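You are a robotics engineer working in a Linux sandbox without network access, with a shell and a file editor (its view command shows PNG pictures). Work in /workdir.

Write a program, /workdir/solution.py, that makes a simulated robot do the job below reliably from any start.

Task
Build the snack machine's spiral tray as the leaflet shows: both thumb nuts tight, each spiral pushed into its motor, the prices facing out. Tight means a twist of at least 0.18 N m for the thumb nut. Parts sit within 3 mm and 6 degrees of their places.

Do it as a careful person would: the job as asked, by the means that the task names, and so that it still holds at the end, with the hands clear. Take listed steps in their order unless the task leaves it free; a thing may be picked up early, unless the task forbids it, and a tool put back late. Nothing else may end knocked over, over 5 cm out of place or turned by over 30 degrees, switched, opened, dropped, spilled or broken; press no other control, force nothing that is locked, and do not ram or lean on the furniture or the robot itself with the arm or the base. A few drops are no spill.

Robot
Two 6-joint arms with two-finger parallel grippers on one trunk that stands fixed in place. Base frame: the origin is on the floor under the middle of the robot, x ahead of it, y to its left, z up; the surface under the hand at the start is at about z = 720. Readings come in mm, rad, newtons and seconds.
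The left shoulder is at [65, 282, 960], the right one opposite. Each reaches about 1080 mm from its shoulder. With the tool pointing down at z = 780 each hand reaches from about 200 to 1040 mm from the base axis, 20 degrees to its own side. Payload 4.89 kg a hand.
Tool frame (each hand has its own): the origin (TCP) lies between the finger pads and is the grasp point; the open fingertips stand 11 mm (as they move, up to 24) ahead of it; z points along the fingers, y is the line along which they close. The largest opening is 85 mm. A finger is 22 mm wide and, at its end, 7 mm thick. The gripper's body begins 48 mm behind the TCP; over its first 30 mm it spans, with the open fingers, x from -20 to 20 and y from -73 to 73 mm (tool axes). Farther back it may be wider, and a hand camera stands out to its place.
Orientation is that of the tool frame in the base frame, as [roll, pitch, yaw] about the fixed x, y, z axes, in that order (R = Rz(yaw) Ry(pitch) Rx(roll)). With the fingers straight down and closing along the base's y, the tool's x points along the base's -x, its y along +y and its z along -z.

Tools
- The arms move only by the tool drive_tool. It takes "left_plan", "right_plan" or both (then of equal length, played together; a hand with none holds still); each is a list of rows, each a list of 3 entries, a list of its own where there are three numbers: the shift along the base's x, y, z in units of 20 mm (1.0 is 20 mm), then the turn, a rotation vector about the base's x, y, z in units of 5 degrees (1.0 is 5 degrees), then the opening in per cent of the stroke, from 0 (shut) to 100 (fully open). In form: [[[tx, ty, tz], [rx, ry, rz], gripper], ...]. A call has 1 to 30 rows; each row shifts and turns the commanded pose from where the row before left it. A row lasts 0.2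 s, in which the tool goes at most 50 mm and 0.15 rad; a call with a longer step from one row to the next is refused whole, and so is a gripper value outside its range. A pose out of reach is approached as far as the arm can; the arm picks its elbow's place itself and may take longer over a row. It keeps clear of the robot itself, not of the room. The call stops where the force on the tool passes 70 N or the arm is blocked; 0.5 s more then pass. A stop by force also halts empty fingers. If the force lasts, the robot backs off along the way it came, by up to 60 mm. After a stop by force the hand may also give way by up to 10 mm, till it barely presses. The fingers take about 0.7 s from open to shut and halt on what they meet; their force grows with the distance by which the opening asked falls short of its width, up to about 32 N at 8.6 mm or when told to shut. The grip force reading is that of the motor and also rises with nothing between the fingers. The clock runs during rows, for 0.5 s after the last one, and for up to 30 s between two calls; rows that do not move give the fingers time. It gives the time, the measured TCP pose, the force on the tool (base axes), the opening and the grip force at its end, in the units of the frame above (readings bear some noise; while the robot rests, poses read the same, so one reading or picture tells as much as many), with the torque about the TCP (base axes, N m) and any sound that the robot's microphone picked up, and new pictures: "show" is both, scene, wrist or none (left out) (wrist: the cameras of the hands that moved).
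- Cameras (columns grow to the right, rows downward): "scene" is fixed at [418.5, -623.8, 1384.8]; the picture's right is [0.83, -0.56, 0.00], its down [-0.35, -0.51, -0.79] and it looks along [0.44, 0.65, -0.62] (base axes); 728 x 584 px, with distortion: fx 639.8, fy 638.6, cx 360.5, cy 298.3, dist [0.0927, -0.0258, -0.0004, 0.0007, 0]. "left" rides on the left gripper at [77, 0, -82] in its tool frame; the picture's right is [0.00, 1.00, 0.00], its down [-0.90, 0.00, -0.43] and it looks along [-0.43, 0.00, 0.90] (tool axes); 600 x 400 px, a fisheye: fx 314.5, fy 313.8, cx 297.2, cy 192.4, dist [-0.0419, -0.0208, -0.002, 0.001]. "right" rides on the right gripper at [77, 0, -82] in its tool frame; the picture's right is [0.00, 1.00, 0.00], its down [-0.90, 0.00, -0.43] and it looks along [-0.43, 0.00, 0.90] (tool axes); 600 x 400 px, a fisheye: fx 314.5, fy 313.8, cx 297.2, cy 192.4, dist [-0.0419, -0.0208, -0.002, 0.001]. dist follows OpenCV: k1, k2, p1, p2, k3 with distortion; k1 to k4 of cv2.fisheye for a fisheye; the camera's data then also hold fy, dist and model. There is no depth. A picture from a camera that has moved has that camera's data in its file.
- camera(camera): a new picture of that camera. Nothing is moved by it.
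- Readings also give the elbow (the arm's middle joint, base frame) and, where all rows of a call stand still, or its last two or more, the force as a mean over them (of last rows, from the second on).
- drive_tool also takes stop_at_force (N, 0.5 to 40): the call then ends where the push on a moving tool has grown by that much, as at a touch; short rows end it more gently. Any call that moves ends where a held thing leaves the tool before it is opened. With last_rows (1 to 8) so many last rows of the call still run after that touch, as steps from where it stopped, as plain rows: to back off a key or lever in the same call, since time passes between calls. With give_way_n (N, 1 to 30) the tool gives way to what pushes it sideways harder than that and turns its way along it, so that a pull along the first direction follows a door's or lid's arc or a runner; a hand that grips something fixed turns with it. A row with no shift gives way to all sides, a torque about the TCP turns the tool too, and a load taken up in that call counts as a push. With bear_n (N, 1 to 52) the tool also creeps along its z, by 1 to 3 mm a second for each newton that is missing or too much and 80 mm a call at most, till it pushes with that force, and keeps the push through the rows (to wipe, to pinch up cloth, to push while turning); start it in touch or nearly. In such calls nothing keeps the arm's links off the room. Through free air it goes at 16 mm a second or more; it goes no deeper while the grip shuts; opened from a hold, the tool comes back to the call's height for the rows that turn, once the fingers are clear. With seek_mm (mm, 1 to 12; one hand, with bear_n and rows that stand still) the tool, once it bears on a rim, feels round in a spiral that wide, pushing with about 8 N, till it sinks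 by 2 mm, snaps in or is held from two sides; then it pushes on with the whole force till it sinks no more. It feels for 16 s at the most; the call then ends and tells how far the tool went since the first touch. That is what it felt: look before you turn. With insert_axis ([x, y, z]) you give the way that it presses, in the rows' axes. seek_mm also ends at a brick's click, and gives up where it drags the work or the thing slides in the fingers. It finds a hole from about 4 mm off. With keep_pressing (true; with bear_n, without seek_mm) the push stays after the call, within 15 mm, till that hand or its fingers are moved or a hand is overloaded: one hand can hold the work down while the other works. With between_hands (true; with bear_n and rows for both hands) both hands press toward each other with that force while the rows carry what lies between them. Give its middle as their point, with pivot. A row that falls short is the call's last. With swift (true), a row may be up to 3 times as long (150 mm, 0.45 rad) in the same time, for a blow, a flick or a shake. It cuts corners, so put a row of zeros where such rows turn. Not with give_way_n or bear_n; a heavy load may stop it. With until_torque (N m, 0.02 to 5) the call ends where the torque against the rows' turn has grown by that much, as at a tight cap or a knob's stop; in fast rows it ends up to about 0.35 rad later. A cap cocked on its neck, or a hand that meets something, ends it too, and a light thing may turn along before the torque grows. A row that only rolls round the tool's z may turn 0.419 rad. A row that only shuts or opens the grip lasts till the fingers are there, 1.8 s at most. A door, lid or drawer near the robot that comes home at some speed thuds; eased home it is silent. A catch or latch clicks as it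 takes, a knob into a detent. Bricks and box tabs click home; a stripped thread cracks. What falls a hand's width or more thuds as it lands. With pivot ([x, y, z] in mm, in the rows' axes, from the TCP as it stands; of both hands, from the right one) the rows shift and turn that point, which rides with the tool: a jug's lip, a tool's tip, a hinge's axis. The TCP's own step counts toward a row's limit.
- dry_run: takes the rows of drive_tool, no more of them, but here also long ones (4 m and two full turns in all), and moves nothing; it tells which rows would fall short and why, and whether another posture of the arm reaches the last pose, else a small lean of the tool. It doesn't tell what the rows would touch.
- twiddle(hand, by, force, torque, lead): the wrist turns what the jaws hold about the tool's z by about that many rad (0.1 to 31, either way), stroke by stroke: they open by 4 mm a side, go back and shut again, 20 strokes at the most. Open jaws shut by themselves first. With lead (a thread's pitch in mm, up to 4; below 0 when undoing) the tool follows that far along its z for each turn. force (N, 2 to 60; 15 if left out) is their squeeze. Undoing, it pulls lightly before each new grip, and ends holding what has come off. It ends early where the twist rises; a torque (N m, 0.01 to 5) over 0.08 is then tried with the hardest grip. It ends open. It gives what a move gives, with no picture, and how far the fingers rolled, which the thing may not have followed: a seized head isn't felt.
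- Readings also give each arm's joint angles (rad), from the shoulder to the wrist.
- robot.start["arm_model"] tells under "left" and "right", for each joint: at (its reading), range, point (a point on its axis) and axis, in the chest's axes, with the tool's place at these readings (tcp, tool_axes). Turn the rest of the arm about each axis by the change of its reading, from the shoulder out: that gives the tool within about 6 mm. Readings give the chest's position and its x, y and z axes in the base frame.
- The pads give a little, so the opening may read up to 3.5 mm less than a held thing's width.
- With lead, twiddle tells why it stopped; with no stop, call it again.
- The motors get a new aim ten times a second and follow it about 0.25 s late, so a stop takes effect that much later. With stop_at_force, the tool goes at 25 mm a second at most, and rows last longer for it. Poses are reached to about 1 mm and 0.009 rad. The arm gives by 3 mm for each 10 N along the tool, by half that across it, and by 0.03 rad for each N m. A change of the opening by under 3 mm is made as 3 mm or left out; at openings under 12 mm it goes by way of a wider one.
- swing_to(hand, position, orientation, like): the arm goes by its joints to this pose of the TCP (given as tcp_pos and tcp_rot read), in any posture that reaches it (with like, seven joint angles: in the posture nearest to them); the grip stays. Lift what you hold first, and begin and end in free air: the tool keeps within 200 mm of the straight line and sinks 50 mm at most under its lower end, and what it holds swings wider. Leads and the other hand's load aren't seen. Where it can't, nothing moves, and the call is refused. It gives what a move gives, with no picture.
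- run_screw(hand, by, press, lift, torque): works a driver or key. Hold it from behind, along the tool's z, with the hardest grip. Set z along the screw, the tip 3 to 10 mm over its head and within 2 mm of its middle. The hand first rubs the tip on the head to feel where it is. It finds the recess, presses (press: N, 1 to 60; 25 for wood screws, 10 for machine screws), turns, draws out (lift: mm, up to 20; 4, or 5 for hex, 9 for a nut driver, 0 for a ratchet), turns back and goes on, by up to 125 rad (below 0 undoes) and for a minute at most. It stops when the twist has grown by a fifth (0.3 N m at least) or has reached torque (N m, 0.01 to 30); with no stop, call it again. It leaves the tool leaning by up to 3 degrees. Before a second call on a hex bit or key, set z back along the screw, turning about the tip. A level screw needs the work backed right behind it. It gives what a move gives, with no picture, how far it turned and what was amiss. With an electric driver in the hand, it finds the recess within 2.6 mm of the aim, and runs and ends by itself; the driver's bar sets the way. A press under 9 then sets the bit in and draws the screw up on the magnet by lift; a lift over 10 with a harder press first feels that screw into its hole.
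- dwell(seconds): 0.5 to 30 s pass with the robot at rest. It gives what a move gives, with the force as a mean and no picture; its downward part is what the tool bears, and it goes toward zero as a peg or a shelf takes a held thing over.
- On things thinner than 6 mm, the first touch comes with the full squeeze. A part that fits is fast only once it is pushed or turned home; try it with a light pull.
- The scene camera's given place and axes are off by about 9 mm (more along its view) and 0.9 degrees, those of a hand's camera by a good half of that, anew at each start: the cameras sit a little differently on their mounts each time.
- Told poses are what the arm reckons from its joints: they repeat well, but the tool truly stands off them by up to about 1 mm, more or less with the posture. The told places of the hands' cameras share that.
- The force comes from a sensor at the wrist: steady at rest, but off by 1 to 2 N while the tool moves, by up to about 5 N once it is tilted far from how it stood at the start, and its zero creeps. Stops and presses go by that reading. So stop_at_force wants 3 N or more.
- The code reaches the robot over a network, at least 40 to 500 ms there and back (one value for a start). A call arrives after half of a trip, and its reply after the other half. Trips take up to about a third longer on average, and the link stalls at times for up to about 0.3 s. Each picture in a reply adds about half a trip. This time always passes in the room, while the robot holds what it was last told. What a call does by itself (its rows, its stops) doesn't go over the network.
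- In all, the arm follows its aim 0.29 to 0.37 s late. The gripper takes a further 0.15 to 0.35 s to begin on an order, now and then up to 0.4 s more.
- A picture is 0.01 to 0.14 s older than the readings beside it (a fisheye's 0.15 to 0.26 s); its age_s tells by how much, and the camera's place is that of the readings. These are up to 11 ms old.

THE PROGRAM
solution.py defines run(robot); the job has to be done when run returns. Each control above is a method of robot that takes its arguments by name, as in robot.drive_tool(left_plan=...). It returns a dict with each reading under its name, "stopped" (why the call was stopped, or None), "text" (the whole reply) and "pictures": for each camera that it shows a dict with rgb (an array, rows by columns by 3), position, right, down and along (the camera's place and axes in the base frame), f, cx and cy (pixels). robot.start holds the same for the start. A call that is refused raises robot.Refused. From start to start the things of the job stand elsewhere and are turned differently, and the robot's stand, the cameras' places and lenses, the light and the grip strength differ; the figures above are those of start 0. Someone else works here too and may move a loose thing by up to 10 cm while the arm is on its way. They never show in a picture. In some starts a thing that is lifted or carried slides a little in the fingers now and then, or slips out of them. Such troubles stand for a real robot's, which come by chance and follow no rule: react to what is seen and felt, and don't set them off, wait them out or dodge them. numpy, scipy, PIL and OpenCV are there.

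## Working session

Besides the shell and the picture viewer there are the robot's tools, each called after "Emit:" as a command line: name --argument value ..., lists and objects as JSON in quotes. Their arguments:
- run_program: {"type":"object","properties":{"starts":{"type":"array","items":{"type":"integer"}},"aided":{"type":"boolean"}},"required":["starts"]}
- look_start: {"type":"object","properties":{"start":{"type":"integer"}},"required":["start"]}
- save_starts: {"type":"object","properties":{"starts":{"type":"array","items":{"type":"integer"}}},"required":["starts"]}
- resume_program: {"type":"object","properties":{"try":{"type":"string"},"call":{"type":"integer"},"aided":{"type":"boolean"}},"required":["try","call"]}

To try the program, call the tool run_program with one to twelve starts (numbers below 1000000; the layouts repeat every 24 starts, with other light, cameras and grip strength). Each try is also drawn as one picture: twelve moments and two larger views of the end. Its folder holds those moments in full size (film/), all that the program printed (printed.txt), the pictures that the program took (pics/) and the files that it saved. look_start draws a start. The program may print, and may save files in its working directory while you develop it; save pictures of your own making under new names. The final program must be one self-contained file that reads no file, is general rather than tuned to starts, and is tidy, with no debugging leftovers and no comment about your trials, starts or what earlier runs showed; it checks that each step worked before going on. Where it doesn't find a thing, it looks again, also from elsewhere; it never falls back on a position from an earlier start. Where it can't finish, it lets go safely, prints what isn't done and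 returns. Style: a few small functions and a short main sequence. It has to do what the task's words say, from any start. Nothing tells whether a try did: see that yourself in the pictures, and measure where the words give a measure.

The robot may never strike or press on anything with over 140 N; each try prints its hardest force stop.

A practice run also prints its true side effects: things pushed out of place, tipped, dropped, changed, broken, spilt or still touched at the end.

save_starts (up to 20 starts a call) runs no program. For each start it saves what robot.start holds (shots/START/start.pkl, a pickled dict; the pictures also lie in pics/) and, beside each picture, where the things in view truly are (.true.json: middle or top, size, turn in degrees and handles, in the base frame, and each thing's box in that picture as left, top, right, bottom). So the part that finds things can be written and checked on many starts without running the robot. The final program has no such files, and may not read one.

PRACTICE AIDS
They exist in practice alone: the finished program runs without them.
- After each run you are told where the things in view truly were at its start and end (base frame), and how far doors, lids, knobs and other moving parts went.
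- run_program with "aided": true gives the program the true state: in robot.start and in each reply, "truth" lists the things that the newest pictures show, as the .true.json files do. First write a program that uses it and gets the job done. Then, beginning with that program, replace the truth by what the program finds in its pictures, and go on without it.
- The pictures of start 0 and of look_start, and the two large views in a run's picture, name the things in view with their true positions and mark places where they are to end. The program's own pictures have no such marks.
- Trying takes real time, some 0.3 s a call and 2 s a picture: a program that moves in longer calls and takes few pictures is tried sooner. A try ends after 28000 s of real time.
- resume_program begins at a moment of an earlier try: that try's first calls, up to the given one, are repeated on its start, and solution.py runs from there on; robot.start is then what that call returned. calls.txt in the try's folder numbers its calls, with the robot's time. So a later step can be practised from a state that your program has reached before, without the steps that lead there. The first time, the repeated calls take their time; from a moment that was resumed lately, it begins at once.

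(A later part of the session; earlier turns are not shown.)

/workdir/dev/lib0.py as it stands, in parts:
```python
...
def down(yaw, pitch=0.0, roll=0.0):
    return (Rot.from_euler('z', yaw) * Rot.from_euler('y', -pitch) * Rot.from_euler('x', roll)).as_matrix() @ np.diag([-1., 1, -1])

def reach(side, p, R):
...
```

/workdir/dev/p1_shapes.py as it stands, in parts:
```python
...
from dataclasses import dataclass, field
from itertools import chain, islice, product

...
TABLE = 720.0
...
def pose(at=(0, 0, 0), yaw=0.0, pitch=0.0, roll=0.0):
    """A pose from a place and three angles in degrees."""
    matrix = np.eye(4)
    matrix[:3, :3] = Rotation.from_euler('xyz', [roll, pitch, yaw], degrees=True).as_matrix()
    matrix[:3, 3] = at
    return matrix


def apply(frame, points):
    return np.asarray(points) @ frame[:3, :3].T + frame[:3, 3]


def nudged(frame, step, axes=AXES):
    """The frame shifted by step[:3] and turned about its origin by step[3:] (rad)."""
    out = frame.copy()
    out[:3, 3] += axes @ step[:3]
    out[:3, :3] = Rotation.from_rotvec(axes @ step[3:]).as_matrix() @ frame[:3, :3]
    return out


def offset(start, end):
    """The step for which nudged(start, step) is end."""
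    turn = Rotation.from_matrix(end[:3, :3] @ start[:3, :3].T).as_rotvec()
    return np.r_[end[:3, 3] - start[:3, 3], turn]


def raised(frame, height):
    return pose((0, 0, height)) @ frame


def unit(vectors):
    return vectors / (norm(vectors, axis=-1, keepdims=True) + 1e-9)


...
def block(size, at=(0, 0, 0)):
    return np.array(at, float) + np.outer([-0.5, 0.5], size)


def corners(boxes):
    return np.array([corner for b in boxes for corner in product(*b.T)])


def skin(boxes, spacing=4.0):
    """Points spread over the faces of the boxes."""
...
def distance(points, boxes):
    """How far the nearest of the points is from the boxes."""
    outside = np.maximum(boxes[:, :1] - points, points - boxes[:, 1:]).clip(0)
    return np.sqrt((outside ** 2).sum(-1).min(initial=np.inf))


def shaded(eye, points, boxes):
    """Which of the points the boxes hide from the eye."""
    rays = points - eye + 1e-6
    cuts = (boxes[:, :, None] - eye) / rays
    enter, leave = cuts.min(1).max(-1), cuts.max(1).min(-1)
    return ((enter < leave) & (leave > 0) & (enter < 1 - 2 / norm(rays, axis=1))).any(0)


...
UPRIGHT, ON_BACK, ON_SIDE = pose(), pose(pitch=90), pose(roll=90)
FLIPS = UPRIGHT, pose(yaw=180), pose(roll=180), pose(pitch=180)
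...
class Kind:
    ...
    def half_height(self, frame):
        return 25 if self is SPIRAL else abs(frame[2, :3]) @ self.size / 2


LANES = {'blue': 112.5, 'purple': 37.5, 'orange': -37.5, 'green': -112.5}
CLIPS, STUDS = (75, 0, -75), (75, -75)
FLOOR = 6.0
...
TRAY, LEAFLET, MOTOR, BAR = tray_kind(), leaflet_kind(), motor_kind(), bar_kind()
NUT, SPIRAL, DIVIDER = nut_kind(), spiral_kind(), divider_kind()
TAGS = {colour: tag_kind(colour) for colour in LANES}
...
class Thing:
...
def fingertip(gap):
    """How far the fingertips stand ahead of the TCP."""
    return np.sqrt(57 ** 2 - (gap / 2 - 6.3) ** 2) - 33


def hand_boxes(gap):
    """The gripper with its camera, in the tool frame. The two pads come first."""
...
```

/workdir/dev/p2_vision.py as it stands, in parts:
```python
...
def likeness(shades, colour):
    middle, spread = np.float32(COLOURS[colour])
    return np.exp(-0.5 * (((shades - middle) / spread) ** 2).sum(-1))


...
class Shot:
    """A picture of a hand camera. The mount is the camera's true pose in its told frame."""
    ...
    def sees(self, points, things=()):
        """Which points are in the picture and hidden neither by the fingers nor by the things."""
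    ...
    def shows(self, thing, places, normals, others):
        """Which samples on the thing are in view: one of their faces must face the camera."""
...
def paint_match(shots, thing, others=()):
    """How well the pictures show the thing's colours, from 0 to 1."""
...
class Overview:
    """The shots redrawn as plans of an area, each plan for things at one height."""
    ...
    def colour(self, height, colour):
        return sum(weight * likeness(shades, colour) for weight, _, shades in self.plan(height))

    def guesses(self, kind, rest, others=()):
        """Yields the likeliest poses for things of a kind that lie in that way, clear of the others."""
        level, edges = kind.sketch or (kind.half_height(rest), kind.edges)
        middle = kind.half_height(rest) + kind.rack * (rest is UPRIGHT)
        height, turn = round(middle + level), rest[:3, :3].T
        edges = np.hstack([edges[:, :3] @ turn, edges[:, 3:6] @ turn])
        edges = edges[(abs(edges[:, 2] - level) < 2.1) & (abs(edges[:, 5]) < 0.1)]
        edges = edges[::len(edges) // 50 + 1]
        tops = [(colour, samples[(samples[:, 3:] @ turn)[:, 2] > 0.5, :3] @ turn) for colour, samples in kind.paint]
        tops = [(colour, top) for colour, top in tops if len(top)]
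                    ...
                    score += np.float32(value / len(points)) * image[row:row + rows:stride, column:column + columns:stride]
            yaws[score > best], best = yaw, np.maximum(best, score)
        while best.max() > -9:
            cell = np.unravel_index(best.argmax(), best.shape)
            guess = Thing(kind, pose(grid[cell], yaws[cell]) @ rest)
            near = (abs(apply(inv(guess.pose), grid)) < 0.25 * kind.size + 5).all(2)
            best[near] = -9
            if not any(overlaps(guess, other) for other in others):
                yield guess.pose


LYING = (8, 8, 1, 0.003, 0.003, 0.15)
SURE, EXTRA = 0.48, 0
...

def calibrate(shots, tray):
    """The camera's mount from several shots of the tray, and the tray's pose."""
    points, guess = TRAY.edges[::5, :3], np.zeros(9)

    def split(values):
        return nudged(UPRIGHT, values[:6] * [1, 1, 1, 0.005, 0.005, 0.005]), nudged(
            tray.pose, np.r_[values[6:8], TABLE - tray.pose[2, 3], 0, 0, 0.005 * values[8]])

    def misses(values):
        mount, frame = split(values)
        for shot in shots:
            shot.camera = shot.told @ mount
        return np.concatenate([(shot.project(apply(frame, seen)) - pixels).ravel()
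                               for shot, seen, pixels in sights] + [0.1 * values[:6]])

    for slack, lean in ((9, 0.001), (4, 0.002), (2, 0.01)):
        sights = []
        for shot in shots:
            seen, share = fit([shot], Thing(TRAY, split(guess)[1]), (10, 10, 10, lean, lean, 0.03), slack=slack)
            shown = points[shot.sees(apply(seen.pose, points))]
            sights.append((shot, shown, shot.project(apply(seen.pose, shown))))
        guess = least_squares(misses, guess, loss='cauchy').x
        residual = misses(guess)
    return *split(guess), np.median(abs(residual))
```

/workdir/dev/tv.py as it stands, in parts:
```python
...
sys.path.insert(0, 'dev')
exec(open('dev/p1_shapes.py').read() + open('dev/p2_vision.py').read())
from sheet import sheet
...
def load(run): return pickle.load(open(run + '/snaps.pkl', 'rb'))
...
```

```bash
cd /workdir && python - <<'E'
s=open('dev/p2_vision.py').read()
a=s.index("LYING = (8"); b=s.index("def calibrate")
s=s[:a]+'''# How freely a fit may shift and turn a thing.
LYING, LEANING = (8, 8, 0.5, 0.002, 0.002, 0.15), (8, 8, 5, 0.1, 0.1, 0.15)
SURE, DOUBTFUL = 0.48, 0.33


def best_shots(shots, thing, others, count=5):
    """The shots that show the most of the thing, and largest."""
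    def worth(shot):
        edges = thing.kind.edges[::3]
        points = shot.shows(thing, edges[:, :3], edges[:, 6:12], others)[1]
        return (norm(points - shot.camera[:3, 3], axis=1) ** -3).sum()
    return sorted(shots, key=worth)[-count:]


def judge(shots, thing, spread, others=(), slack=4.0):
    """Fits the thing and scores the fit by its edges and its colours."""
    thing, share = fit(shots, thing, spread, others, slack)
    return thing, share * paint_match(shots, thing, others) ** 0.5


def identify(shots, guess, others):
    """Fits a thing near the guess, every way round. Returns the best fit and its score."""
    kind, shots = guess.kind, best_shots(shots, guess, others)
    spread = LEANING if kind is SPIRAL else LYING
    fits = [judge(shots, Thing(kind, guess.pose @ look), spread, others) for look in kind.looks]
    thing, score = max(fits, key=lambda f: f[1] * (0.8 if f[0].pose[2, 2] < -0.9 and kind is not SPIRAL else 1))
    leaning, better = judge(shots, thing, LEANING, others)
    return (leaning, better) if better > 1.12 * score else (thing, score)


def lies_on(tray, thing):
    return (abs(apply(inv(tray.pose), thing.pose[:3, 3])[:2]) < TRAY.size[:2] / 2).all()


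def overlaps(thing, other):
    inner = apply(inv(other.pose) @ thing.pose, thing.kind.skin[::7] * 0.7)
    return other.kind is not TRAY and distance(inner, other.kind.boxes) == 0


def detect(overview, kind, count, others):
    """Up to that many things of a kind, the surest first. The tray is the first of the others."""
    found, taken = [], list(others)
    guesses = (islice(overview.guesses(kind, rest, taken), 3 * count + 6) for rest in kind.rests)
    for guess in chain.from_iterable(guesses if count else []):
        if lies_on(others[0], guess):
            guess.pose[2, 3] = TABLE + FLOOR + kind.half_height(guess.pose)
        thing, score = identify(overview.shots, guess, others)
        found.append((thing, score))
        if score > SURE and not any(overlaps(thing, other) for other in taken):
            taken.append(thing)
        if len(taken) == len(others) + count:
            break
    kept = []
    for thing, score in sorted(found, key=lambda f: -f[1]):
        if score > DOUBTFUL and not any(overlaps(thing, other) for other in kept + others):
            kept.append(thing)
    return kept[:count]


def find_tray(shots):
    """The tray as the first shot that shows it well has it, or None."""
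    for shot in sorted(shots, key=lambda shot: -likeness(shot.shades, 'slate').sum()):
        for guess in islice(Overview([shot]).guesses(TRAY, UPRIGHT), 3):
            tray, score = judge([shot], guess, (10, 10, 10, 0.01, 0.01, 0.05), slack=8)
            if score > DOUBTFUL:
                return tray
    return None


def find_racks(overview, tray):
    """Points that fill the room of the wooden racks."""
    wood = np.uint8(overview.colour(8, 'wood') > 0.3)
    wood = cv2.morphologyEx(wood, cv2.MORPH_OPEN, np.ones((3, 3), np.uint8))
    points = overview.grid[::2, ::2][wood[::2, ::2] > 0]
    points = points[(abs(apply(inv(tray.pose), points))[:, :2] > TRAY.size[:2] / 2).any(1)]
    return np.vstack([points + 6 * Z, points + 16 * Z])


'''+s[b:]
s=s.replace("                yield guess.pose","                yield guess")
s=s.replace('"""Yields the likeliest poses for things of a kind that lie in that way, clear of the others."""','"""Yields the likeliest things of a kind that lie in that way, clear of the others."""')
open('dev/p2_vision.py','w').write(s)
E
cat > dev/p3_arms.py <<'E'


# ---------------------------------------------------------------- the arms

DOWN, CAMERA = pose(pitch=180), np.array([77, 0, -82])
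OPEN, SPARE = 85.0, 9.0    # the widest opening; how much wider than a thing the jaws open


class Trouble(Exception):
    """A step did not work."""


class Arm:
    def __init__(self, robot, side):
        self.robot, self.side, self.sign = robot, side, 1 if side == 'left' else -1
        self.base = np.array([60, 420 * self.sign, 960])
        self.park = pose((450, 500 * self.sign, 1000)) @ DOWN
        self.mount, self.opening = UPRIGHT, OPEN
        self.read(robot.start)

    def read(self, reply):
        self.tool = pose(reply[self.side + '_tcp_pos'], *np.degrees(reply[self.side + '_tcp_rot'])[::-1])
        self.gap = reply[self.side + '_finger_gap']
        return reply['stopped']

    def posture(self, tool):
        """For a tool pose: how far the arm stretches, the hand's roll, and the wrist's joints."""
        centre = tool[:3, 3] - 242 * tool[:3, 2] - self.base
        heading = np.arctan2(centre[1], centre[0]) + self.sign * np.arcsin(134 / np.hypot(*centre[:2]))
        across = np.array([-np.sin(heading), np.cos(heading), 0])
        link = unit(np.cross(tool[:3, 2], across))
        joints = centre - np.array([0 * link, 100 * link, 100 * link + 134 * self.sign * -across])
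        return norm(joints[2]), np.arctan2(-link @ tool[:3, 1], -link @ tool[:3, 0]), joints + self.base

    def reaches(self, tool):
        stretch, roll, _ = self.posture(tool)
        return stretch < 808 and abs(roll) < 2.9

    def path(self, start, goal, count):
        """Poses on the straight way, turning the way round that the wrist can follow."""
        rolls = np.linspace(self.posture(start)[1], self.posture(goal)[1], count + 1)
        for share, roll in zip(np.linspace(0, 1, count + 1), rolls):
            frame = start + share * (goal - start)
            z = unit(frame[:3, 2])
            y = unit(np.cross(z, X))
            frame[:3, :3] = np.column_stack([np.cross(y, z), y, z])
            yield frame @ pose(yaw=np.degrees(self.posture(frame)[1] - roll))

    def steps(self, start, goal, stride):
        turn = max(norm(offset(*pair)[3:]) for pair in pairwise(self.path(start, goal, 8)))
        count = np.ceil(max(8 * turn / 0.12, norm(offset(start, goal)[:3]) / stride) - 0.001)
        return [offset(*pair) for pair in pairwise(self.path(start, goal, int(count)))]

    def drive(self, steps, **options):
        """Plays the steps as rows. Returns why the arm was stopped, if it was."""
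        rows = [[list(s[:3] / 20), list(np.degrees(s[3:]) / 5), self.opening / OPEN * 100] for s in steps]
        for first in range(0, len(rows), 30):
            reply = self.robot.drive_tool(**{self.side + '_plan': rows[first:first + 30]}, **options)
            if self.read(reply):
                return reply['stopped']
        return None

    def move(self, *way, stride=40):
        """Goes through free air by these poses and comes to rest."""
        steps = [step for pair in pairwise((self.tool, *way)) for step in self.steps(*pair, stride)]
        stopped = self.drive(steps + [np.zeros(6)] * 2)
        if stopped or norm(offset(self.tool, way[-1])[:3]) > 12:
            raise Trouble(f'the {self.side} arm did not arrive ({stopped})')

    def settle(self, goal):
        """Goes to the pose and takes out what the arm misses it by."""
        self.move(goal, stride=15)
        for _ in range(4):
            miss = offset(self.tool, goal)
            if norm(miss * [1, 1, 0.3, 30, 30, 60]) < 0.35:
                break
            self.drive([0.6 * miss, np.zeros(6)])

    def feel(self, shift, force, stride=2.0):
        """Shifts the tool until it touches something. Returns how much of the way is left."""
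        start, count = self.tool, int(norm(shift) / stride) + 1
        self.drive([np.r_[shift / count, 0, 0, 0]] * count, stop_at_force=force)
        return norm(shift) - offset(start, self.tool)[:3] @ unit(shift)

    def seek(self):
        """Feels round for the hole on whose rim the held thing bears."""
        self.drive([np.zeros(6)] * 2, bear_n=8, seek_mm=3, insert_axis=[0, 0, -1])

    def jaws(self, opening):
        self.opening = opening
        self.drive([np.zeros(6)])

    def holds(self, width):
        return self.opening == 0 and abs(self.gap - width + 0.5) < min(3.5, width / 2)

    def rise(self, height):
        self.move(raised(self.tool, height), stride=20)

    def shoot(self):
        picture = self.robot.camera(camera=self.side)['pictures'][self.side]
        return Shot(picture, self.tool, self.gap, self.mount)


def clearance(arm, tool, opening, obstacles):
    """How far the hand and the wrist stay from the obstacle points, up to 20 mm."""
    back = inv(tool)
    joints = apply(back, arm.posture(tool)[2])
    boxes = np.vstack([hand_boxes(opening), [block((100, 100, 100), joint) for joint in joints]])
    points, room = apply(back, obstacles), 20.0
    for group in (boxes[:6], boxes[6:11], boxes[11:]):
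        near = ((points > group.min((0, 1)) - room) & (points < group.max((0, 1)) + room)).all(1)
        room = min(room, distance(points[near], group))
    return room


# ---------------------------------------------------------------- the table and what is on it

PARTS = {BAR: 1, DIVIDER: 3, **{tag: 1 for tag in TAGS.values()}, MOTOR: 4, NUT: 2, SPIRAL: 4}
SURVEY = {'left': [(640, 200), (780, 170), (640, 400), (720, 560), (880, 400), (900, 560)],
          'right': [(640, -60), (640, -300), (760, -180), (880, -90), (900, -330)]}
SIGHT_LINES = [np.array([-x, y, 1]) for x, y in ((0.18, 0), (0.53, 0), (0.27, 0.53), (0.27, -0.53))]
TRACKING = (8, 8, 2, 0.003, 0.003, 0.05)


class Bench:
    """The two arms and what they have seen of the things on the table."""

    def __init__(self, robot):
        self.arms = [Arm(robot, side) for side in SURVEY]
        self.active = self.tray = self.leaflet = None
        self.loose, self.fitted, self.racks = [], [], np.zeros((0, 3))

    def things(self, without=None):
        return [t for t in [self.tray, self.leaflet] + self.fitted + self.loose if t not in (None, without)]

    def obstacles(self, without=None):
        """Points on everything but the table top and the tray's floor."""
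        points = [apply(t.pose, t.kind.skin[t.kind.skin[:, 2] > FLOOR] if t is self.tray else t.kind.skin)
                  for t in self.things(without)]
        return np.vstack(points + [self.racks])

    def way_out(self, arm, tool):
        """Poses that lead up over the things and back from the leaflet."""
        top = raised(tool, max(0, TABLE + (130 if arm.opening else 175) - tool[2, 3]))
        while arm.posture(top)[0] > 808:
            top[:2, 3] += 5 * unit(arm.base[:2] - top[:2, 3])
        if self.leaflet is None:
            return [top]
        beyond = max(0, apply(inv(self.leaflet.pose), top[:3, 3])[0] + 90)
        return [top, pose(-beyond * self.leaflet.pose[:3, 0]) @ top]

    def fly(self, arm, goal):
        arm.move(*self.way_out(arm, arm.tool), *self.way_out(arm, goal)[::-1], goal)

    def bring(self, arm, goal):
        """Takes one arm to a pose in free air, with the other one out of its way."""
        if self.active is not arm:
            idle = self.arms[arm is self.arms[0]]
            self.fly(idle, idle.park)
            self.active = arm
        self.fly(arm, goal)

    def shoot_from(self, arm, tool):
        arm.opening = OPEN
        self.bring(arm, tool)
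        return arm.shoot()

    def viewpoints(self, arm, target, heights):
        """Yields tool poses with the target in clear view, each with the way from it to the camera."""
        outward = np.degrees(np.arctan2(*(target - arm.base)[1::-1]))
        leaflet = apply(self.leaflet.pose, LEAFLET.skin) if self.leaflet else np.zeros((0, 3))
        for yaw, lean, sight, height in product(range(0, 360, 45), (0, 30), SIGHT_LINES, heights):
            tool = pose(height * Z, outward, -lean) @ pose(yaw=yaw) @ DOWN
            eye, ray = apply(tool, CAMERA), tool[:3, :3] @ sight
            back = ray / ray[2] * (TABLE + eye[2] - target[2])
            tool[:3, 3] += target + back - eye
            if arm.reaches(tool) and clearance(arm, tool, OPEN, leaflet) > 15:
                yield tool, back

    def look_at(self, thing, sides):
        """Close shots of a thing, from as near to these directions as one of the arms gets."""
        target, others = thing.pose[:3, 3] + 0.6 * thing.kind.half_height(thing.pose) * Z, self.things(thing)

        def hidden(back):
            return any(shaded(*np.split(apply(inv(t.pose), [target + back, target]), 2), t.kind.boxes)[0]
                       for t in others)

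        def choice(arm):
            views = [(tool, back, norm(back) / 100 + 0.15 * abs(arm.posture(tool)[1]) + 4 * (1 + tool[2, 2])
                      + 2 * hidden(back)) for tool, back in self.viewpoints(arm, target, (135, 200))]
            picks = [min(((cost - 8 * unit(back) @ unit(side), tool) for tool, back, cost in views),
                         key=lambda v: v[0], default=(np.inf, None)) for side in sides]
            return sum(cost for cost, _ in picks) + 0.5 * (arm is not self.active), arm, picks

        cost, arm, picks = min(map(choice, self.arms), key=lambda c: c[0])
        return [self.shoot_from(arm, tool) for _, tool in picks if cost < np.inf]

    def shift_tray(self, frame):
        """Notes a new pose of the tray; what lies on it goes along."""
        for thing in self.fitted + [t for t in self.loose if lies_on(self.tray, t)]:
            thing.pose = frame @ inv(self.tray.pose) @ thing.pose
        self.tray.pose = frame

    def follow_tray(self, shots, held=()):
        """Measures the tray anew in shots that show it."""
        for search in (False, True):
            guess = find_tray(shots) if search else self.tray
            if guess is not None:
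                level = pose((*guess.pose[:2, 3], TABLE), np.degrees(np.arctan2(*guess.pose[1::-1, 0])))
                others = [Thing(t.kind, level @ inv(self.tray.pose) @ t.pose) for t in self.fitted] + list(held)
                for slack in (3, 9):
                    tray, share = fit(shots, Thing(TRAY, level), TRACKING, others, slack)
                    if share > 0.55:
                        return self.shift_tray(tray.pose)
        raise Trouble('the tray is not where it was')

    def calibrate(self, arm, shots):
        """Finds the tray if need be, and how the arm's camera truly sits."""
        self.tray = self.tray or find_tray(shots)
        if self.tray is None:
            raise Trouble('the tray is not in view')
        views = list(self.viewpoints(arm, self.tray.pose[:3, 3], (180,)))
        for roll in (-1.5, 0, 1.5, 2.7):
            tool = min(views, key=lambda v: abs(arm.posture(v[0])[1] - roll) + norm(v[1]) / 50 + 6 * v[0][2, 2])[0]
            shots = shots + [self.shoot_from(arm, tool)]
        points = apply(self.tray.pose, TRAY.edges[:, :3])
        mount, frame, residual = calibrate([s for s in shots if s.sees(points).mean() > 0.4], self.tray)
        if residual > 0.3:
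            self.tray = None
            raise Trouble('the shots of the tray do not agree')
        arm.mount, self.tray.pose = mount, frame
        for shot in shots:
            shot.camera = shot.told @ mount
        return shots

    def survey(self, around=None, yaw=0):
        """Looks over the whole table, and closely round a thing that was lost, for the loose things."""
        shots = []
        for arm in sorted(self.arms, key=lambda arm: arm is not (self.active or self.arms[0])):
            own = []
            for spot in SURVEY[arm.side]:
                tool = pose((*spot, TABLE + 265), yaw * arm.sign) @ DOWN
                own.append(self.shoot_from(arm, self.way_out(arm, tool)[0]))
            shots += self.calibrate(arm, own) if arm.mount is UPRIGHT else own
        self.follow_tray(best_shots(shots, self.tray, self.fitted, 3))
        if around:
            shots += self.look_at(around, [Z + 0.6 * side for side in (X, Y, -X, -Y)])
        overview, known = Overview(shots), [self.tray] + self.fitted
        self.leaflet = (detect(overview, LEAFLET, 1, known) or [self.leaflet])[0]
        self.racks, self.loose = find_racks(overview, self.tray), []
        for kind, count in PARTS.items():
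            self.loose += detect(overview, kind, count - sum(t.kind is kind for t in self.fitted), self.things())

    def examine(self, thing):
        """Looks at both broad sides of a thing, to find how it lies and which way it faces."""
        level = [i for i in np.argsort(thing.kind.size) if abs(thing.pose[2, i]) < 0.8]
        side = unit(thing.pose[:3, level[0]] * [1, 1, 0]) + 0.3 * unit(thing.pose[:3, level[-1]] * [1, 1, 0])
        shots = self.look_at(thing, [Z + 0.55 * side, Z - 0.55 * side])
        if lies_on(self.tray, thing):
            self.follow_tray(shots)
        seen, score = identify(shots, thing, self.things(thing))
        if score < DOUBTFUL + 0.05:
            raise Trouble(f'a {thing.kind.name} is not where it was')
        thing.pose = seen.pose
E
cat > dev/p4_job.py <<'E'


# ---------------------------------------------------------------- choosing grasps

LIFT = 60.0       # how far the hand goes straight down to a thing and up from it
REGRASP = 5.0     # the cost of setting a thing down on the way


@dataclass
class Hop:
    """One carry: the grasp is the tool in the thing's frame, the goal lies in the tray's frame."""
    cost: float
    arm: Arm
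    grasp: np.ndarray
    width: float
    goal: np.ndarray


def closings(thing):
    """The level directions along which the jaws can close on the thing, with its width."""
    axes, size = thing.pose[:3, :3].T, thing.kind.size
    if thing.kind is SPIRAL:
        return [(sign * unit(np.cross(Z, axes[0])), size[1]) for sign in (1, -1)]
    if thing.kind is NUT:
        return [((thing.pose @ twin)[:3, 0], size[0]) for twin in NUT.twins]
    return [(sign * axis, width) for axis, width in zip(axes, size) for sign in (1, -1)
            if width < 60 and abs(axis[2]) < 0.6]


def grasps(thing):
    """All grasps of the thing as it lies, the plainest first: cost, tool in its frame, width."""
    kind, found = thing.kind, []
    top = kind.half_height(thing.pose)
    for (y, width), tilt, share, bite in product(closings(thing), (0, 15, -15, 28, -28, 38, -38, 45, -45),
                                                 (0, 0.18, -0.18, 0.33, -0.33), kind.bites):
        along = unit(np.cross(Z, y))
        aside = share * abs(along @ thing.pose[:3, :3]) @ kind.size
        if share and kind is NUT or abs(aside) > 55:
            continue
        tool = thing.pose.copy()
        tool[:3, :3] = np.column_stack([along, y, np.cross(along, y)]) @ pose(pitch=tilt)[:3, :3]
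        sine, cosine = abs(np.sin(np.radians(tilt))), np.cos(np.radians(tilt))
        pad = top - min(bite, 2 * top - 1.5) + 9 * cosine + 11 * sine
        tool[:3, 3] += aside * along + pad * Z + (9 - fingertip(width)) * tool[:3, 2]
        cost = (tilt / 28) ** 2 + 12 * share ** 2 + abs(aside) / 60 + (bite != kind.bites[0])
        found.append((cost, inv(thing.pose) @ tool, width))
    return sorted(found, key=lambda grasp: grasp[0])


def strain(arm, tool, width, obstacles):
    """How awkward a tool pose is for the arm: infinite if out of reach or in the way of things."""
    if tool[2, 2] > -0.62 or not (arm.reaches(tool) and arm.reaches(raised(tool, LIFT))):
        return np.inf
    room, (stretch, roll, _) = clearance(arm, tool, width + SPARE, obstacles), arm.posture(tool)
    return np.inf if room < 0.8 else 4 / min(room, 10) + max(0, stretch - 785) / 15 + 0.05 * abs(roll)


def best_hop(bench, thing, goals, obstacles):
    """The cheapest carry to one of the goals; each comes with the cost of what is left after it."""
    best, least = Hop(np.inf, None, None, 0, None), min(left for _, left in goals) + 0.4
    for plain, grasp, width in grasps(thing):
        if plain + least + 0.4 > best.cost:
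            break
        if distance(apply(inv(grasp), thing.kind.skin), hand_boxes(width)[6:]) < 2:
            continue
        for arm in bench.arms:
            first = plain + strain(arm, thing.pose @ grasp, width, obstacles)
            for goal, left in goals:
                if first + left + 0.4 < best.cost:
                    cost = first + left + strain(arm, bench.tray.pose @ goal @ grasp, width, obstacles)
                    best = Hop(cost, arm, grasp, width, goal) if cost < best.cost else best
    return best


def ways_to_sit(thing, seat):
    if thing.kind is SPIRAL:
        return [seat @ pose(roll=np.degrees(np.arctan2(*thing.pose[2, 1:3])))]
    return [seat @ twin for twin in thing.kind.twins]


def stopovers(bench, thing, rests, obstacles):
    """Free places in the tray where the thing can wait for another grasp."""
    kind = thing.kind
    if kind.holder:
        seats = [seat for other, seat in SEATS if (other.size == kind.size).all()]
        spots = [seat @ flip for seat in seats for flip in FLIPS[:2] if not any(
            norm(apply(bench.tray.pose, seat[:3, 3]) - t.pose[:3, 3]) < 20 for t in bench.things(thing)[1:])]
        return spots if UPRIGHT in rests else []
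    spots = [pose((x, y, FLOOR + kind.half_height(rest)), yaw) @ rest for rest in rests
             for x, y in ((-45, -112), (-45, 0), (-45, 112), (10, -75), (10, 75)) for yaw in range(0, 360, 45)]
    return [spot for spot in spots if distance(apply(inv(bench.tray.pose @ spot), obstacles), kind.boxes) > 4]


def plan(bench, thing, seat):
    """The next carry on the thing's way to its seat: straight there, or to a stopover."""
    obstacles, goals = bench.obstacles(thing), [(way, 0.0) for way in ways_to_sit(thing, seat)]
    hop = best_hop(bench, thing, goals, obstacles)
    for rests, enough in ((thing.kind.rests[:1], REGRASP + 2), (thing.kind.rests[1:], 1000)):
        if hop.cost > enough and thing.kind is not SPIRAL:
            onward = [(spot, best_hop(bench, Thing(thing.kind, bench.tray.pose @ spot), goals, obstacles).cost)
                      for spot in stopovers(bench, thing, rests, obstacles)]
            goals = goals + [(spot, REGRASP + cost) for spot, cost in onward if cost < np.inf]
            hop = best_hop(bench, thing, goals, obstacles)
    return hop


# ---------------------------------------------------------------- handling

# How freely a fit may move a held thing, in the tool's axes: as it was taken, and after a slide.
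GRIPPED, SLIDING = (2, 0.2, 0.05, 0.002, 0.004, 0.002), (4, 0.3, 4, 0.005, 0.15, 0.005)
PEG = 17.0    # how far a spiral is pushed along its lane


def close_in(arm, tool, depth):
    """Lowers the open hand over a thing, minding the last part of the way."""
    arm.settle(raised(tool, depth + 6))
    if arm.feel((tool[2, 3] - arm.tool[2, 3]) * Z, 8, stride=4) > 3:
        raise Trouble('something is in the way of the fingers')


def pick(bench, thing, hop):
    """Grips and lifts the thing. Returns its pose in the tool's frame."""
    arm = hop.arm
    arm.opening = hop.width + SPARE
    bench.bring(arm, raised(thing.pose @ hop.grasp, LIFT))
    seen, score = judge([arm.shoot()], thing, (3, 3, 0.05, 0.001, 0.001, 0.02), bench.things(thing), 3)
    if score < DOUBTFUL - 0.05:
        raise Trouble(f'the {thing.kind.name} has been moved')
    thing.pose = seen.pose
    close_in(arm, thing.pose @ hop.grasp, thing.kind.bites[0])
    arm.jaws(0)
    if not arm.holds(hop.width):
        raise Trouble(f'the jaws missed the {thing.kind.name}')
    aimed = inv(hop.grasp)
    return nudged(aimed, offset(aimed, inv(arm.tool) @ thing.pose) * [1, 0, 1, 0, 1, 0])


def sight(bench, thing, hop, held):
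    """Measures the tray and the held thing in one picture. Returns the thing's pose in the tool."""
    arm = hop.arm
    if not arm.holds(hop.width):
        raise Trouble(f'the {thing.kind.name} slipped out')
    shots, axes = [arm.shoot()], arm.tool[:3, :3]
    seen, share = fit(shots, Thing(thing.kind, arm.tool @ held), GRIPPED, axes=axes, slack=2)
    slides = [pose(12 * Z, pitch=turn) @ pose((drop - 12) * Z) for drop in (0, 5, 10) for turn in (0, 10, -10)]
    fits = [fit(shots, Thing(thing.kind, arm.tool @ slide @ held), SLIDING, axes=axes)
            for slide in (slides if share < 0.6 else slides[:1])]
    slid, better = max(fits, key=lambda f: f[1])
    seen = slid if better > 1.12 * share else seen
    bench.follow_tray(shots, [seen])
    return inv(arm.tool) @ seen.pose


def sink(arm, goal, depth):
    """Lowers the held thing into its seat, feeling for it from the rim. True if it went home."""
    arm.settle(raised(goal, depth + 3))
    arm.feel((goal[2, 3] - 5 - arm.tool[2, 3]) * Z, 4)
    if depth and arm.tool[2, 3] - goal[2, 3] > depth / 2:
        arm.seek()
    return arm.tool[2, 3] - goal[2, 3] < max(depth / 2, 5)


def plug(arm, goal, along):
    """Lays the held spiral in its lane and pushes its peg into the motor. True if it went home."""
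    sink(arm, pose(-PEG * along) @ goal, 0)
    arm.rise(0.8)
    return arm.feel((PEG + 4) * along, 7, stride=1.0) < 7


def place(bench, thing, hop, held, seated):
    """Carries the held thing to the hop's goal and sets it in."""
    arm, kind = hop.arm, thing.kind
    depth = kind.depth if seated or kind.holder else 0
    before = pose(-PEG * X if kind is SPIRAL else 0)
    bench.bring(arm, raised(bench.tray.pose @ before @ hop.goal @ inv(held), LIFT + 20))
    held = sight(bench, thing, hop, held)
    for _ in range(4):
        arm.move(raised(bench.tray.pose @ before @ hop.goal @ inv(held), depth + 10), stride=20)
        held = sight(bench, thing, hop, held)
        goal = bench.tray.pose @ hop.goal @ inv(held)
        if plug(arm, goal, bench.tray.pose[:3, 0]) if kind is SPIRAL else sink(arm, goal, depth):
            thing.pose = bench.tray.pose @ hop.goal
            return
        if kind is SPIRAL:
            arm.move(bench.tray.pose @ before @ hop.goal @ inv(held), stride=10)
    raise Trouble(f'the {kind.name} does not go in')


def let_go(arm, width):
    arm.jaws(min(OPEN, width + SPARE))
    arm.rise(LIFT)


def carry(bench, thing, hop, seated):
    """Makes one hop. A thing that cannot be set in goes back to where it came from."""
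    arm = hop.arm
    try:
        held = pick(bench, thing, hop)
        origin = arm.tool
        try:
            arm.rise(LIFT)
            place(bench, thing, hop, held, seated)
        except Trouble:
            if arm.holds(hop.width):
                arm.rise(20)
                bench.bring(arm, raised(origin, LIFT))
                sink(arm, origin, 25 if thing.kind.holder else 0)
            raise
    finally:
        let_go(arm, hop.width)


# ---------------------------------------------------------------- the job

SEATS = ([(MOTOR, pose((95, y, 34))) for y in LANES.values()] + [(BAR, pose((95, 0, 68)))]
         + [(NUT, pose((95, y, 87.5))) for y in STUDS] + [(SPIRAL, pose((1.5, y, 31))) for y in LANES.values()]
         + [(DIVIDER, pose((-12, y, 32))) for y in CLIPS]
         + [(TAGS[colour], pose((-108, y, 22))) for colour, y in LANES.items()])
TIGHT_NUT = 81.5    # the height of its middle
NEAREST = 570.0     # the tray is drawn no nearer to the robot than this


def sits(bench, thing, seat):
    """Whether the thing was seen in that seat, the right way round."""
    allowed = [2, 2, 8 if thing.kind is NUT else 2.2, 0.08, 0.08, 1 if thing.kind is NUT else 0.08]
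    return any((abs(offset(bench.tray.pose @ way, thing.pose)) < allowed).all() for way in ways_to_sit(thing, seat))


def install(bench, kind, seat, fitting=True):
    """Brings a loose thing of a kind into the seat, hop by hop, and sees that it is there."""
    tried, thing = [], None
    for attempt in range(10):
        try:
            target = apply(bench.tray.pose, seat[:3, 3])
            thing = min((t for t in bench.loose if t.kind is kind and t not in tried),
                        key=lambda t: norm(t.pose[:3, 3] - target), default=None)
            if thing is None:
                raise Trouble(f'there is no {kind.name} to be taken')
            bench.examine(thing)
            if sits(bench, thing, seat):
                return thing
            hop = plan(bench, thing, seat)
            if hop.cost == np.inf:
                tried.append(thing)
            else:
                carry(bench, thing, hop, fitting and norm(hop.goal[:3, 3] - seat[:3, 3]) < 1)
        except Trouble as trouble:
            print(f'Looking again: {trouble}.')
            bench.survey(thing, 20 * (attempt % 3 - 1))
    raise Trouble(f'the {kind.name} could not be fitted')


def free_shift(bench):
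    """The way over the table that brings the tray nearest without its meeting anything."""
    points = bench.obstacles(bench.tray)
    local = apply(inv(bench.tray.pose), points)
    points = points[(abs(local[:, :2]) > TRAY.size[:2] / 2).any(1)]
    room = apply(bench.tray.pose, corners(TRAY.boxes[:1]))[:, 0].min() - NEAREST
    shifts = [np.array([-x, y, 0.0]) for x in np.arange(room, 15, -10) for y in range(-40, 41, 10)]
    outline = np.array([block((*TRAY.size[:2], 200))])
    margin = min(10, distance(apply(inv(bench.tray.pose), points), outline) - 0.5)
    for shift in sorted(shifts, key=lambda s: s[0] + 0.7 * abs(s[1])):
        if all(distance(apply(inv(bench.tray.pose), points - share * shift), outline) > margin
               for share in np.linspace(1, 0.1, 10)):
            return shift
    return None


def drag_tray(bench, shift):
    """Slides the tray by its nearest middle clip, with the fingers against the walls behind that."""
    arm, width = bench.arms[0], 10.2
    outward = bench.tray.pose[0, 0] > 0
    handle = pose((-89.5 if outward else 65, 0, FLOOR + 2.5 + fingertip(width)), 0 if outward else 180) @ DOWN
    arm.opening = width + SPARE
    bench.bring(arm, raised(bench.tray.pose @ handle, LIFT + 30))
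    bench.follow_tray([arm.shoot()])
    try:
        close_in(arm, bench.tray.pose @ handle, 20)
        arm.jaws(0)
        left = arm.feel(shift, 35, stride=5)
        bench.shift_tray(pose(shift - left * unit(shift)) @ bench.tray.pose)
        arm.move(pose(4 * -unit(shift)) @ arm.tool)
    finally:
        let_go(arm, width)
    bench.follow_tray(bench.look_at(bench.tray, [Z]))


def fetch_tray(bench):
    """Draws the tray toward the robot, so that the left hand reaches straight down all over it."""
    left = bench.arms[0]
    spots = [pose((x, y, 150)) @ DOWN for x in (-108, 95) for y in (-112, 112)]
    for _ in range(3):
        if all(left.posture(bench.tray.pose @ spot)[0] < 785 for spot in spots):
            return
        install(bench, BAR, pose((0, 0, FLOOR + 6)), fitting=False)
        shift = free_shift(bench)
        if shift is None:
            return
        try:
            drag_tray(bench, shift)
        except Trouble as trouble:
            print(f'Looking again: {trouble}.')
            bench.survey()


def tighten(bench, nut, seat):
    """Runs the nut down its stud until the twist rises, and sees that it has come down."""
    for _ in range(3):
        spot = pose(apply(bench.tray.pose, (*seat[:2, 3], 0))[:3] * [1, 1, 0] + nut.pose[2, 3] * Z)
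        tools = [raised(spot, fingertip(28) - 1.5) @ twin @ DOWN for twin in NUT.twins]
        arm = min(bench.arms, key=lambda arm: arm.posture(tools[0])[0])
        tool = min(tools, key=lambda tool: abs(arm.posture(tool)[1]))
        arm.opening = 28 + SPARE
        bench.bring(arm, raised(tool, LIFT))
        close_in(arm, tool, 12)
        for _ in range(6):
            stopped = arm.read(arm.robot.twiddle(hand=arm.side, by=31, force=15, torque=0.3, lead=1.0))
            if stopped:
                break
        arm.opening = arm.gap
        arm.rise(LIFT)
        bench.examine(nut)
        if 'twist' in (stopped or '') and apply(inv(bench.tray.pose), nut.pose[:3, 3])[2] < TIGHT_NUT + 2:
            return
    raise Trouble('a thumb nut does not come tight')


def build(bench):
    bench.survey()
    fetch_tray(bench)
    for kind, seat in SEATS:
        thing = install(bench, kind, seat)
        if kind is NUT:
            tighten(bench, thing, seat)
        bench.loose.remove(thing)
        bench.fitted.append(thing)


def run(robot):
    bench = Bench(robot)
    try:
        build(bench)
        print('The tray is built.')
    except (Trouble, robot.Refused) as trouble:
        print(f'Not done: {trouble}. Still to fit:', ', '.join(kind.name for kind, _ in SEATS[len(bench.fitted):]))
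    for arm in bench.arms:
        bench.fly(arm, arm.park)
E
sed -i 's/from itertools import chain, islice, product/from itertools import chain, islice, pairwise, product/' dev/p1_shapes.py
python --version
cat > dev/log.py <<'E'


# ---- dev logging
import time as _time, pickle as _pickle, traceback as _tb
np.set_printoptions(precision=1, suppress=True, linewidth=200)
_state = dict(t=0.0, calls=0, pics=0)
def _yaw(T): return round(float(np.degrees(np.arctan2(T[1, 0], T[0, 0]))), 1)
def _d(o): return o * [1, 1, 1, 57.3, 57.3, 57.3]
def _s(v):
    if isinstance(v, Thing): return '%s%s y%.1f up%.2f' % (v.kind.name, v.pose[:3, 3], _yaw(v.pose), v.pose[2, 2])
    if isinstance(v, Kind): return v.name
    if isinstance(v, Hop): return 'hop %.1f %s' % (v.cost, v.arm and '%s w%d goal%s y%d' % (v.arm.side, v.width, v.goal[:3, 3], _yaw(v.goal)))
    if isinstance(v, np.ndarray) and v.shape == (4, 4): return str(v[:3, 3])
    if isinstance(v, float): return '%.2f' % v
    if isinstance(v, (tuple, list)): return '(' + ', '.join(_s(x) for x in v) + ')'
    if isinstance(v, (Bench, Shot, Overview)): return ''
    if isinstance(v, Arm): return v.side[0]
    return str(v)
def _log(*a): print('%4d c%d p%d' % (_state['t'], _state['calls'], _state['pics']), *a, flush=True)
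def _wrap(owner, name, text):
    g = globals(); f = getattr(owner, name) if owner else g[name]
    def w(*a, **k):
        t0 = _time.process_time(); r = f(*a, **k); dt = _time.process_time() - t0
        s = text(r, *a, **k)
        if s is not None: _log(name, s, '[%.0fs]' % dt if dt > 3 else '')
        return r
    setattr(owner, name, w) if owner else g.__setitem__(name, w)
def _read(r, arm, reply):
    _state['t'] = reply['time_s']; arm.F = np.array(reply[arm.side + '_contact_force']); arm.M = np.array(reply[arm.side + '_moment']); _state['calls'] += 1
    x = [l for l in reply['text'].split('\n') if not l.startswith(('left', 'right', 'chest', 'time_s', 'stopped')) and l.strip()] if _state['t'] else []
    if x or r and 'push' not in r: return '%s %s' % (r, ' | '.join(x)[:300])
def _shoot(r, arm): _state['pics'] += 1; _state['calls'] += 1; _SH.append((_state['calls'], r.camera, r.told, arm.tool, arm.gap, arm.side))
_SH = []
_wrap(Arm, 'read', _read); _wrap(Arm, 'shoot', _shoot)
_wrap(Arm, 'settle', lambda r, a, g: '%s err %s' % (g[:3, 3], _d(offset(g, a.tool))))
_wrap(Arm, 'feel', lambda r, a, s, f, **k: '%s left %.1f F %s M %s gap %.1f' % (s, r, a.F, a.M * 100, a.gap))
_wrap(Arm, 'seek', lambda r, a: '%s F %s' % (a.tool[:3, 3], a.F))
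_wrap(Arm, 'jaws', lambda r, a, o: 'gap %.1f F %s' % (a.gap, a.F) if o == 0 else None)
_wrap(None, 'calibrate', lambda r, s, t: '%d shots mount %s res %.2f' % (len(s), _d(offset(UPRIGHT, r[0])), r[2]))
_wrap(Bench, 'survey', lambda r, b, *a: '\n    ' + '\n    '.join(_s(t) for t in b.things() if t not in b.fitted))
_wrap(None, 'plan', lambda r, b, t, s: _s(r) + (' tilt %.0f at %s' % (np.degrees(np.arccos(-(t.pose @ r.grasp)[2, 2] * .99999)), r.grasp[:3, 3]) if r.arm else ''))
_wrap(None, 'free_shift', lambda r, b: str(r))
_ident, _fit, _judge = identify, fit, judge
import sys as _sys
def identify(*a):
    r = _ident(*a)
    if _sys._getframe(1).f_code.co_name == 'examine': _log('examine', _s(r), 'moved', _d(offset(a[1].pose, r[0].pose)))
    return r
def judge(*a, **k):
    r = _judge(*a, **k)
    if _sys._getframe(1).f_code.co_name == 'pick': _log(' above %.2f' % r[1], _d(offset(a[1].pose, r[0].pose)))
    return r
_notes = []
def fit(*a, **k):
    r = _fit(*a, **k); f = _sys._getframe(1); n = f.f_code.co_name
    if n == '<listcomp>': n = f.f_back.f_code.co_name
    if n in ('sight', 'follow_tray'):
        o = offset(a[1].pose, r[0].pose); ax = k.get('axes', AXES)
        _notes.append('%s %.2f %s' % (a[1].kind.name[:3], r[1], _d(np.r_[o[:3] @ ax, o[3:] @ ax])))
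    return r
def _flush(r, *a):
    s = '; '.join(_notes if len(_notes) < 5 else _notes[:2] + ['..%d..' % len(_notes)] + _notes[-1:]); _notes.clear(); return s
_wrap(None, 'sight', _flush)
_ft = Bench.follow_tray
def _follow(b, shots, held=()):
    try: return _ft(b, shots, held)
    finally:
        if not held: _log('tray', _flush(0), _s(b.tray))
Bench.follow_tray = _follow
_install = install
def install(bench, kind, seat, **k):
    _log('=== install', kind.name, seat[:3, 3])
    _pickle.dump(dict(calls=_state['calls'], mounts=[a.mount for a in bench.arms], racks=bench.racks, tray=bench.tray.pose, leaflet=bench.leaflet.pose,
        loose=[(t.kind.name, t.pose) for t in bench.loose], fitted=[(t.kind.name, t.pose) for t in bench.fitted]), open('state%02d.pkl' % len(bench.fitted), 'wb'))
    return _install(bench, kind, seat, **k)
_run = run
def run(robot):
    try: _run(robot)
    finally: _pickle.dump(_SH, open('shots.pkl', 'wb'))
E
cat > dev/build.sh <<'E'
#!/bin/bash
cd /workdir; cat dev/p1_shapes.py dev/p2_vision.py dev/p3_arms.py dev/p4_job.py > solution.py
[ "$1" = final ] || cat dev/log.py "$@" >> solution.py
python -c "import solution"
E
chmod +x dev/build.sh; dev/build.sh
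python - <<'E'
import sys; sys.path.insert(0,'dev')
from solution import *
import lib0, pickle
class R: start=pickle.load(open('shots/0/start.pkl','rb'))
for side in ('left','right'):
    a=Arm(R,side); print(a.posture(a.tool), R.start[side+'_joint angles'])
    for T in (pose((800,100,760),30,-30,10)@DOWN, pose((700,-100,760),130,20,10)@DOWN):
        print(a.posture(T)[:2], lib0.reach(side,T[:3,3],T[:3,:3]))
        P=list(a.path(a.tool,T,5)); print(abs(P[0]-a.tool).max(),abs(P[-1]-T).max())
E
```

```text
Python 3.13.15
(np.float64(478.9802730012483), np.float64(-0.037178524700737424), array([[ 548.8,  303.8, 1246. ],
       [ 448.9,  300.1, 1246. ],
       [ 444. ,  434.1, 1246. ]])) [-0.037, 0.042, 0.0, 1.89, 1.932, 1.571, -0.037]
(np.float64(668.570134895842), np.float64(0.911062425156177)) (np.float64(668.5701347831374), np.float64(0.9110624251561769))
1.999977627953342e-09 1.5053290836064548e-09
(np.float64(645.61437532762), np.float64(2.704411185277642)) (np.float64(645.6143752258296), np.float64(2.704411185277642))
1.999977627953342e-09 1.6151612269865723e-09
(np.float64(532.9505677382001), np.float64(-0.17073345826446215), array([[ 521.5, -203.7, 1321.5],
       [ 423. , -220.8, 1321.3],
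       [ 446. , -352.8, 1321.3]])) [0.171, 0.012, 0.0, 1.721, 1.735, 1.571, 0.171]
(np.float64(684.6510113422726), np.float64(0.10955660305442583)) (np.float64(684.6510112552729), np.float64(0.10955660305442584))
2.000263510382183e-09 1.8346222319109984e-09
(np.float64(631.6894743972837), np.float64(1.8214721873060533)) (np.float64(631.6894742903263), np.float64(1.8214721873060533))
2.000263510382183e-09 1.7246469807830067e-09
```

Emit:
run_program --starts '[0]'

```text
start 0: the program ran to its end; ended at 1481 s after 562 calls; force stops 0; side effects: none; picture: runs/015_start0/film.png
truly, at the start (base frame, mm): spiral tray middle [815.0, 136.0, 763.0], turned -89.0 degrees; spiral motor middle [745.0, -340.0, 748.0], turned 26.0 degrees; spiral motor middle [600.0, -231.0, 748.0], turned 113.0 degrees; spiral motor middle [880.0, -304.0, 748.0], turned -36.0 degrees; spiral motor middle [999.0, -281.0, 748.0], turned -140.0 degrees; clamp bar middle [604.0, 184.0, 726.0], turned -72.0 degrees; wire spiral middle [627.0, 492.0, 750.0], turned 173.0 degrees; wire spiral middle [706.0, 483.0, 750.0], turned 173.0 degrees; wire spiral middle [786.0, 474.0, 750.0], turned 173.0 degrees; wire spiral middle [865.0, 465.0, 750.0], turned 173.0 degrees; lane divider middle [710.0, -158.0, 754.0], turned 15.0 degrees; lane divider middle [744.0, -149.0, 754.0], turned 15.0 degrees; lane divider middle [778.0, -141.0, 754.0], turned 15.0 degrees; blue price tag middle [843.0, -103.0, 744.0], turned -86.0 degrees; purple price tag middle [889.0, -191.0, 744.0], turned -86.0 degrees; orange price tag middle [849.0, -193.0, 744.0], turned -86.0 degrees
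truly, at the end (base frame, mm): spiral tray middle [695.0, 137.0, 763.0], turned -88.0 degrees; spiral motor middle [793.0, 27.0, 754.0], turned -88.0 degrees; spiral motor middle [787.0, 252.0, 754.0], turned -89.0 degrees; spiral motor middle [789.0, 177.0, 754.0], turned -88.0 degrees; spiral motor middle [791.0, 102.0, 754.0], turned -88.0 degrees; clamp bar middle [703.0, 137.0, 732.0], turned -88.0 degrees; wire spiral middle [706.0, 483.0, 750.0], turned 173.0 degrees; wire spiral middle [786.0, 474.0, 750.0], turned 173.0 degrees; wire spiral middle [865.0, 465.0, 750.0], turned 173.0 degrees; lane divider middle [710.0, -158.0, 754.0], turned 15.0 degrees; lane divider middle [744.0, -149.0, 754.0], turned 15.0 degrees; lane divider middle [778.0, -141.0, 754.0], turned 15.0 degrees; blue price tag middle [843.0, -103.0, 744.0], turned -86.0 degrees; purple price tag middle [889.0, -191.0, 744.0], turned -86.0 degrees; orange price tag middle [849.0, -193.0, 744.0], turned -86.0 degrees; green price tag middle [883.0, -101.0, 744.0], turned -86.0 degrees
    spiral[706.8 491.2 751.2] y-96.3 up-0.99
    spiral[627.6 500.5 751.2] y-96.4 up-0.99
    spiral[785.9 482.1 751. ] y-95.9 up-0.99
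    spiral[865.9 472.7 750.9] y-96.4 up-0.99 [46s]
1291 c496 p193 tray tra 0.51 [ 2.  -0.4  0.5 -0.3  0.4  0.1]; tra 0.44 [ 0.3  0.7 -1.4 -0.1  0.9  0.2] tray[694.9 137.4 720.8] y1.6 up1.00
Looking again: the tray is not where it was.
1332 c519 p204 tray tra 0.66 [ 0.1 -0.1  1.   0.  -0.3 -0. ] tray[695.  137.3 721. ] y1.6 up1.00
1346 c527 p208 survey 
    tray[695.  137.3 721. ] y1.6 up1.00
    leaflet[978.5  81.7 718.9] y-3.1 up1.00
    bar[703.3 138.8 731.7] y1.6 up1.00
    divider[ 778.  -139.   754.2] y104.6 up1.00
    divider[ 744.1 -147.7  754.5] y104.7 up1.00
    divider[ 710.4 -156.9  754. ] y104.6 up1.00
    blue tag[ 843.1 -102.   744.1] y3.4 up1.00
    purple tag[ 888.8 -189.3  743.7] y3.8 up1.00
    orange tag[ 848.9 -192.   743.8] y3.6 up1.00
    green tag[882.8 -99.4 743.8] y4.0 up1.00
    motor[793.3  28.  753.7] y1.6 up1.00
    nut[ 955.1 -186.7  727.7] y0.0 up1.00
    nut[ 774.2 -284.4  727.8] y0.0 up1.00
    spiral[627.2 500.4 751.3] y-96.2 up-1.00
    spiral[786.2 481.9 751.3] y-96.2 up-1.00
    spiral[707.1 491.2 751.1] y-96.3 up-0.99
    spiral[865.7 472.8 750.7] y-96.2 up-0.99 [38s]
1388 c531 p210 tray tra 0.51 [1.6 0.8 0.5 0.2 0.5 0.2]; tra 0.49 [1.2 0.9 0.3 0.3 0.6 0.1] tray[695.  137.3 721. ] y1.6 up1.00
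Looking again: the tray is not where it was.
1428 c554 p221 tray tra 0.61 [-0.  -0.1  0.8 -0.1 -0.2  0. ] tray[695.  137.1 720.8] y1.6 up1.00
1447 c562 p225 survey 
    tray[695.  137.1 720.8] y1.6 up1.00
    leaflet[978.   80.7 719.5] y-3.1 up1.00
    bar[703.3 137.8 732.2] y1.6 up1.00
    divider[ 778.  -139.6  754.2] y104.7 up1.00
    divider[ 744.3 -148.4  754.5] y104.8 up1.00
    divider[ 710.8 -157.6  754. ] y104.8 up1.00
    blue tag[ 843.1 -102.6  743.8] y3.8 up1.00
    purple tag[ 888.8 -189.7  743.7] y3.8 up1.00
    orange tag[ 849.1 -192.2  743.7] y4.2 up1.00
    green tag[882.9 -99.9 743.6] y3.9 up1.00
    motor[793.1  27.  753.9] y1.8 up1.00
    nut[ 955.  -186.8  727.7] y-0.0 up1.00
    nut[ 774.5 -284.4  727.5] y-0.0 up1.00
    spiral[627.3 500.6 751.3] y-96.0 up-1.00
    spiral[866.  472.9 751.4] y-96.6 up-1.00
    spiral[707.1 491.4 751.2] y-96.3 up-1.00
    spiral[786.4 482.1 751.5] y-96.3 up-0.99 [28s]
Not done: the motor could not be fitted. Still to fit: motor, bar, nut, nut, spiral, spiral, spiral, spiral, divider, divider, divider, blue tag, purple tag, orange tag, green tag
```

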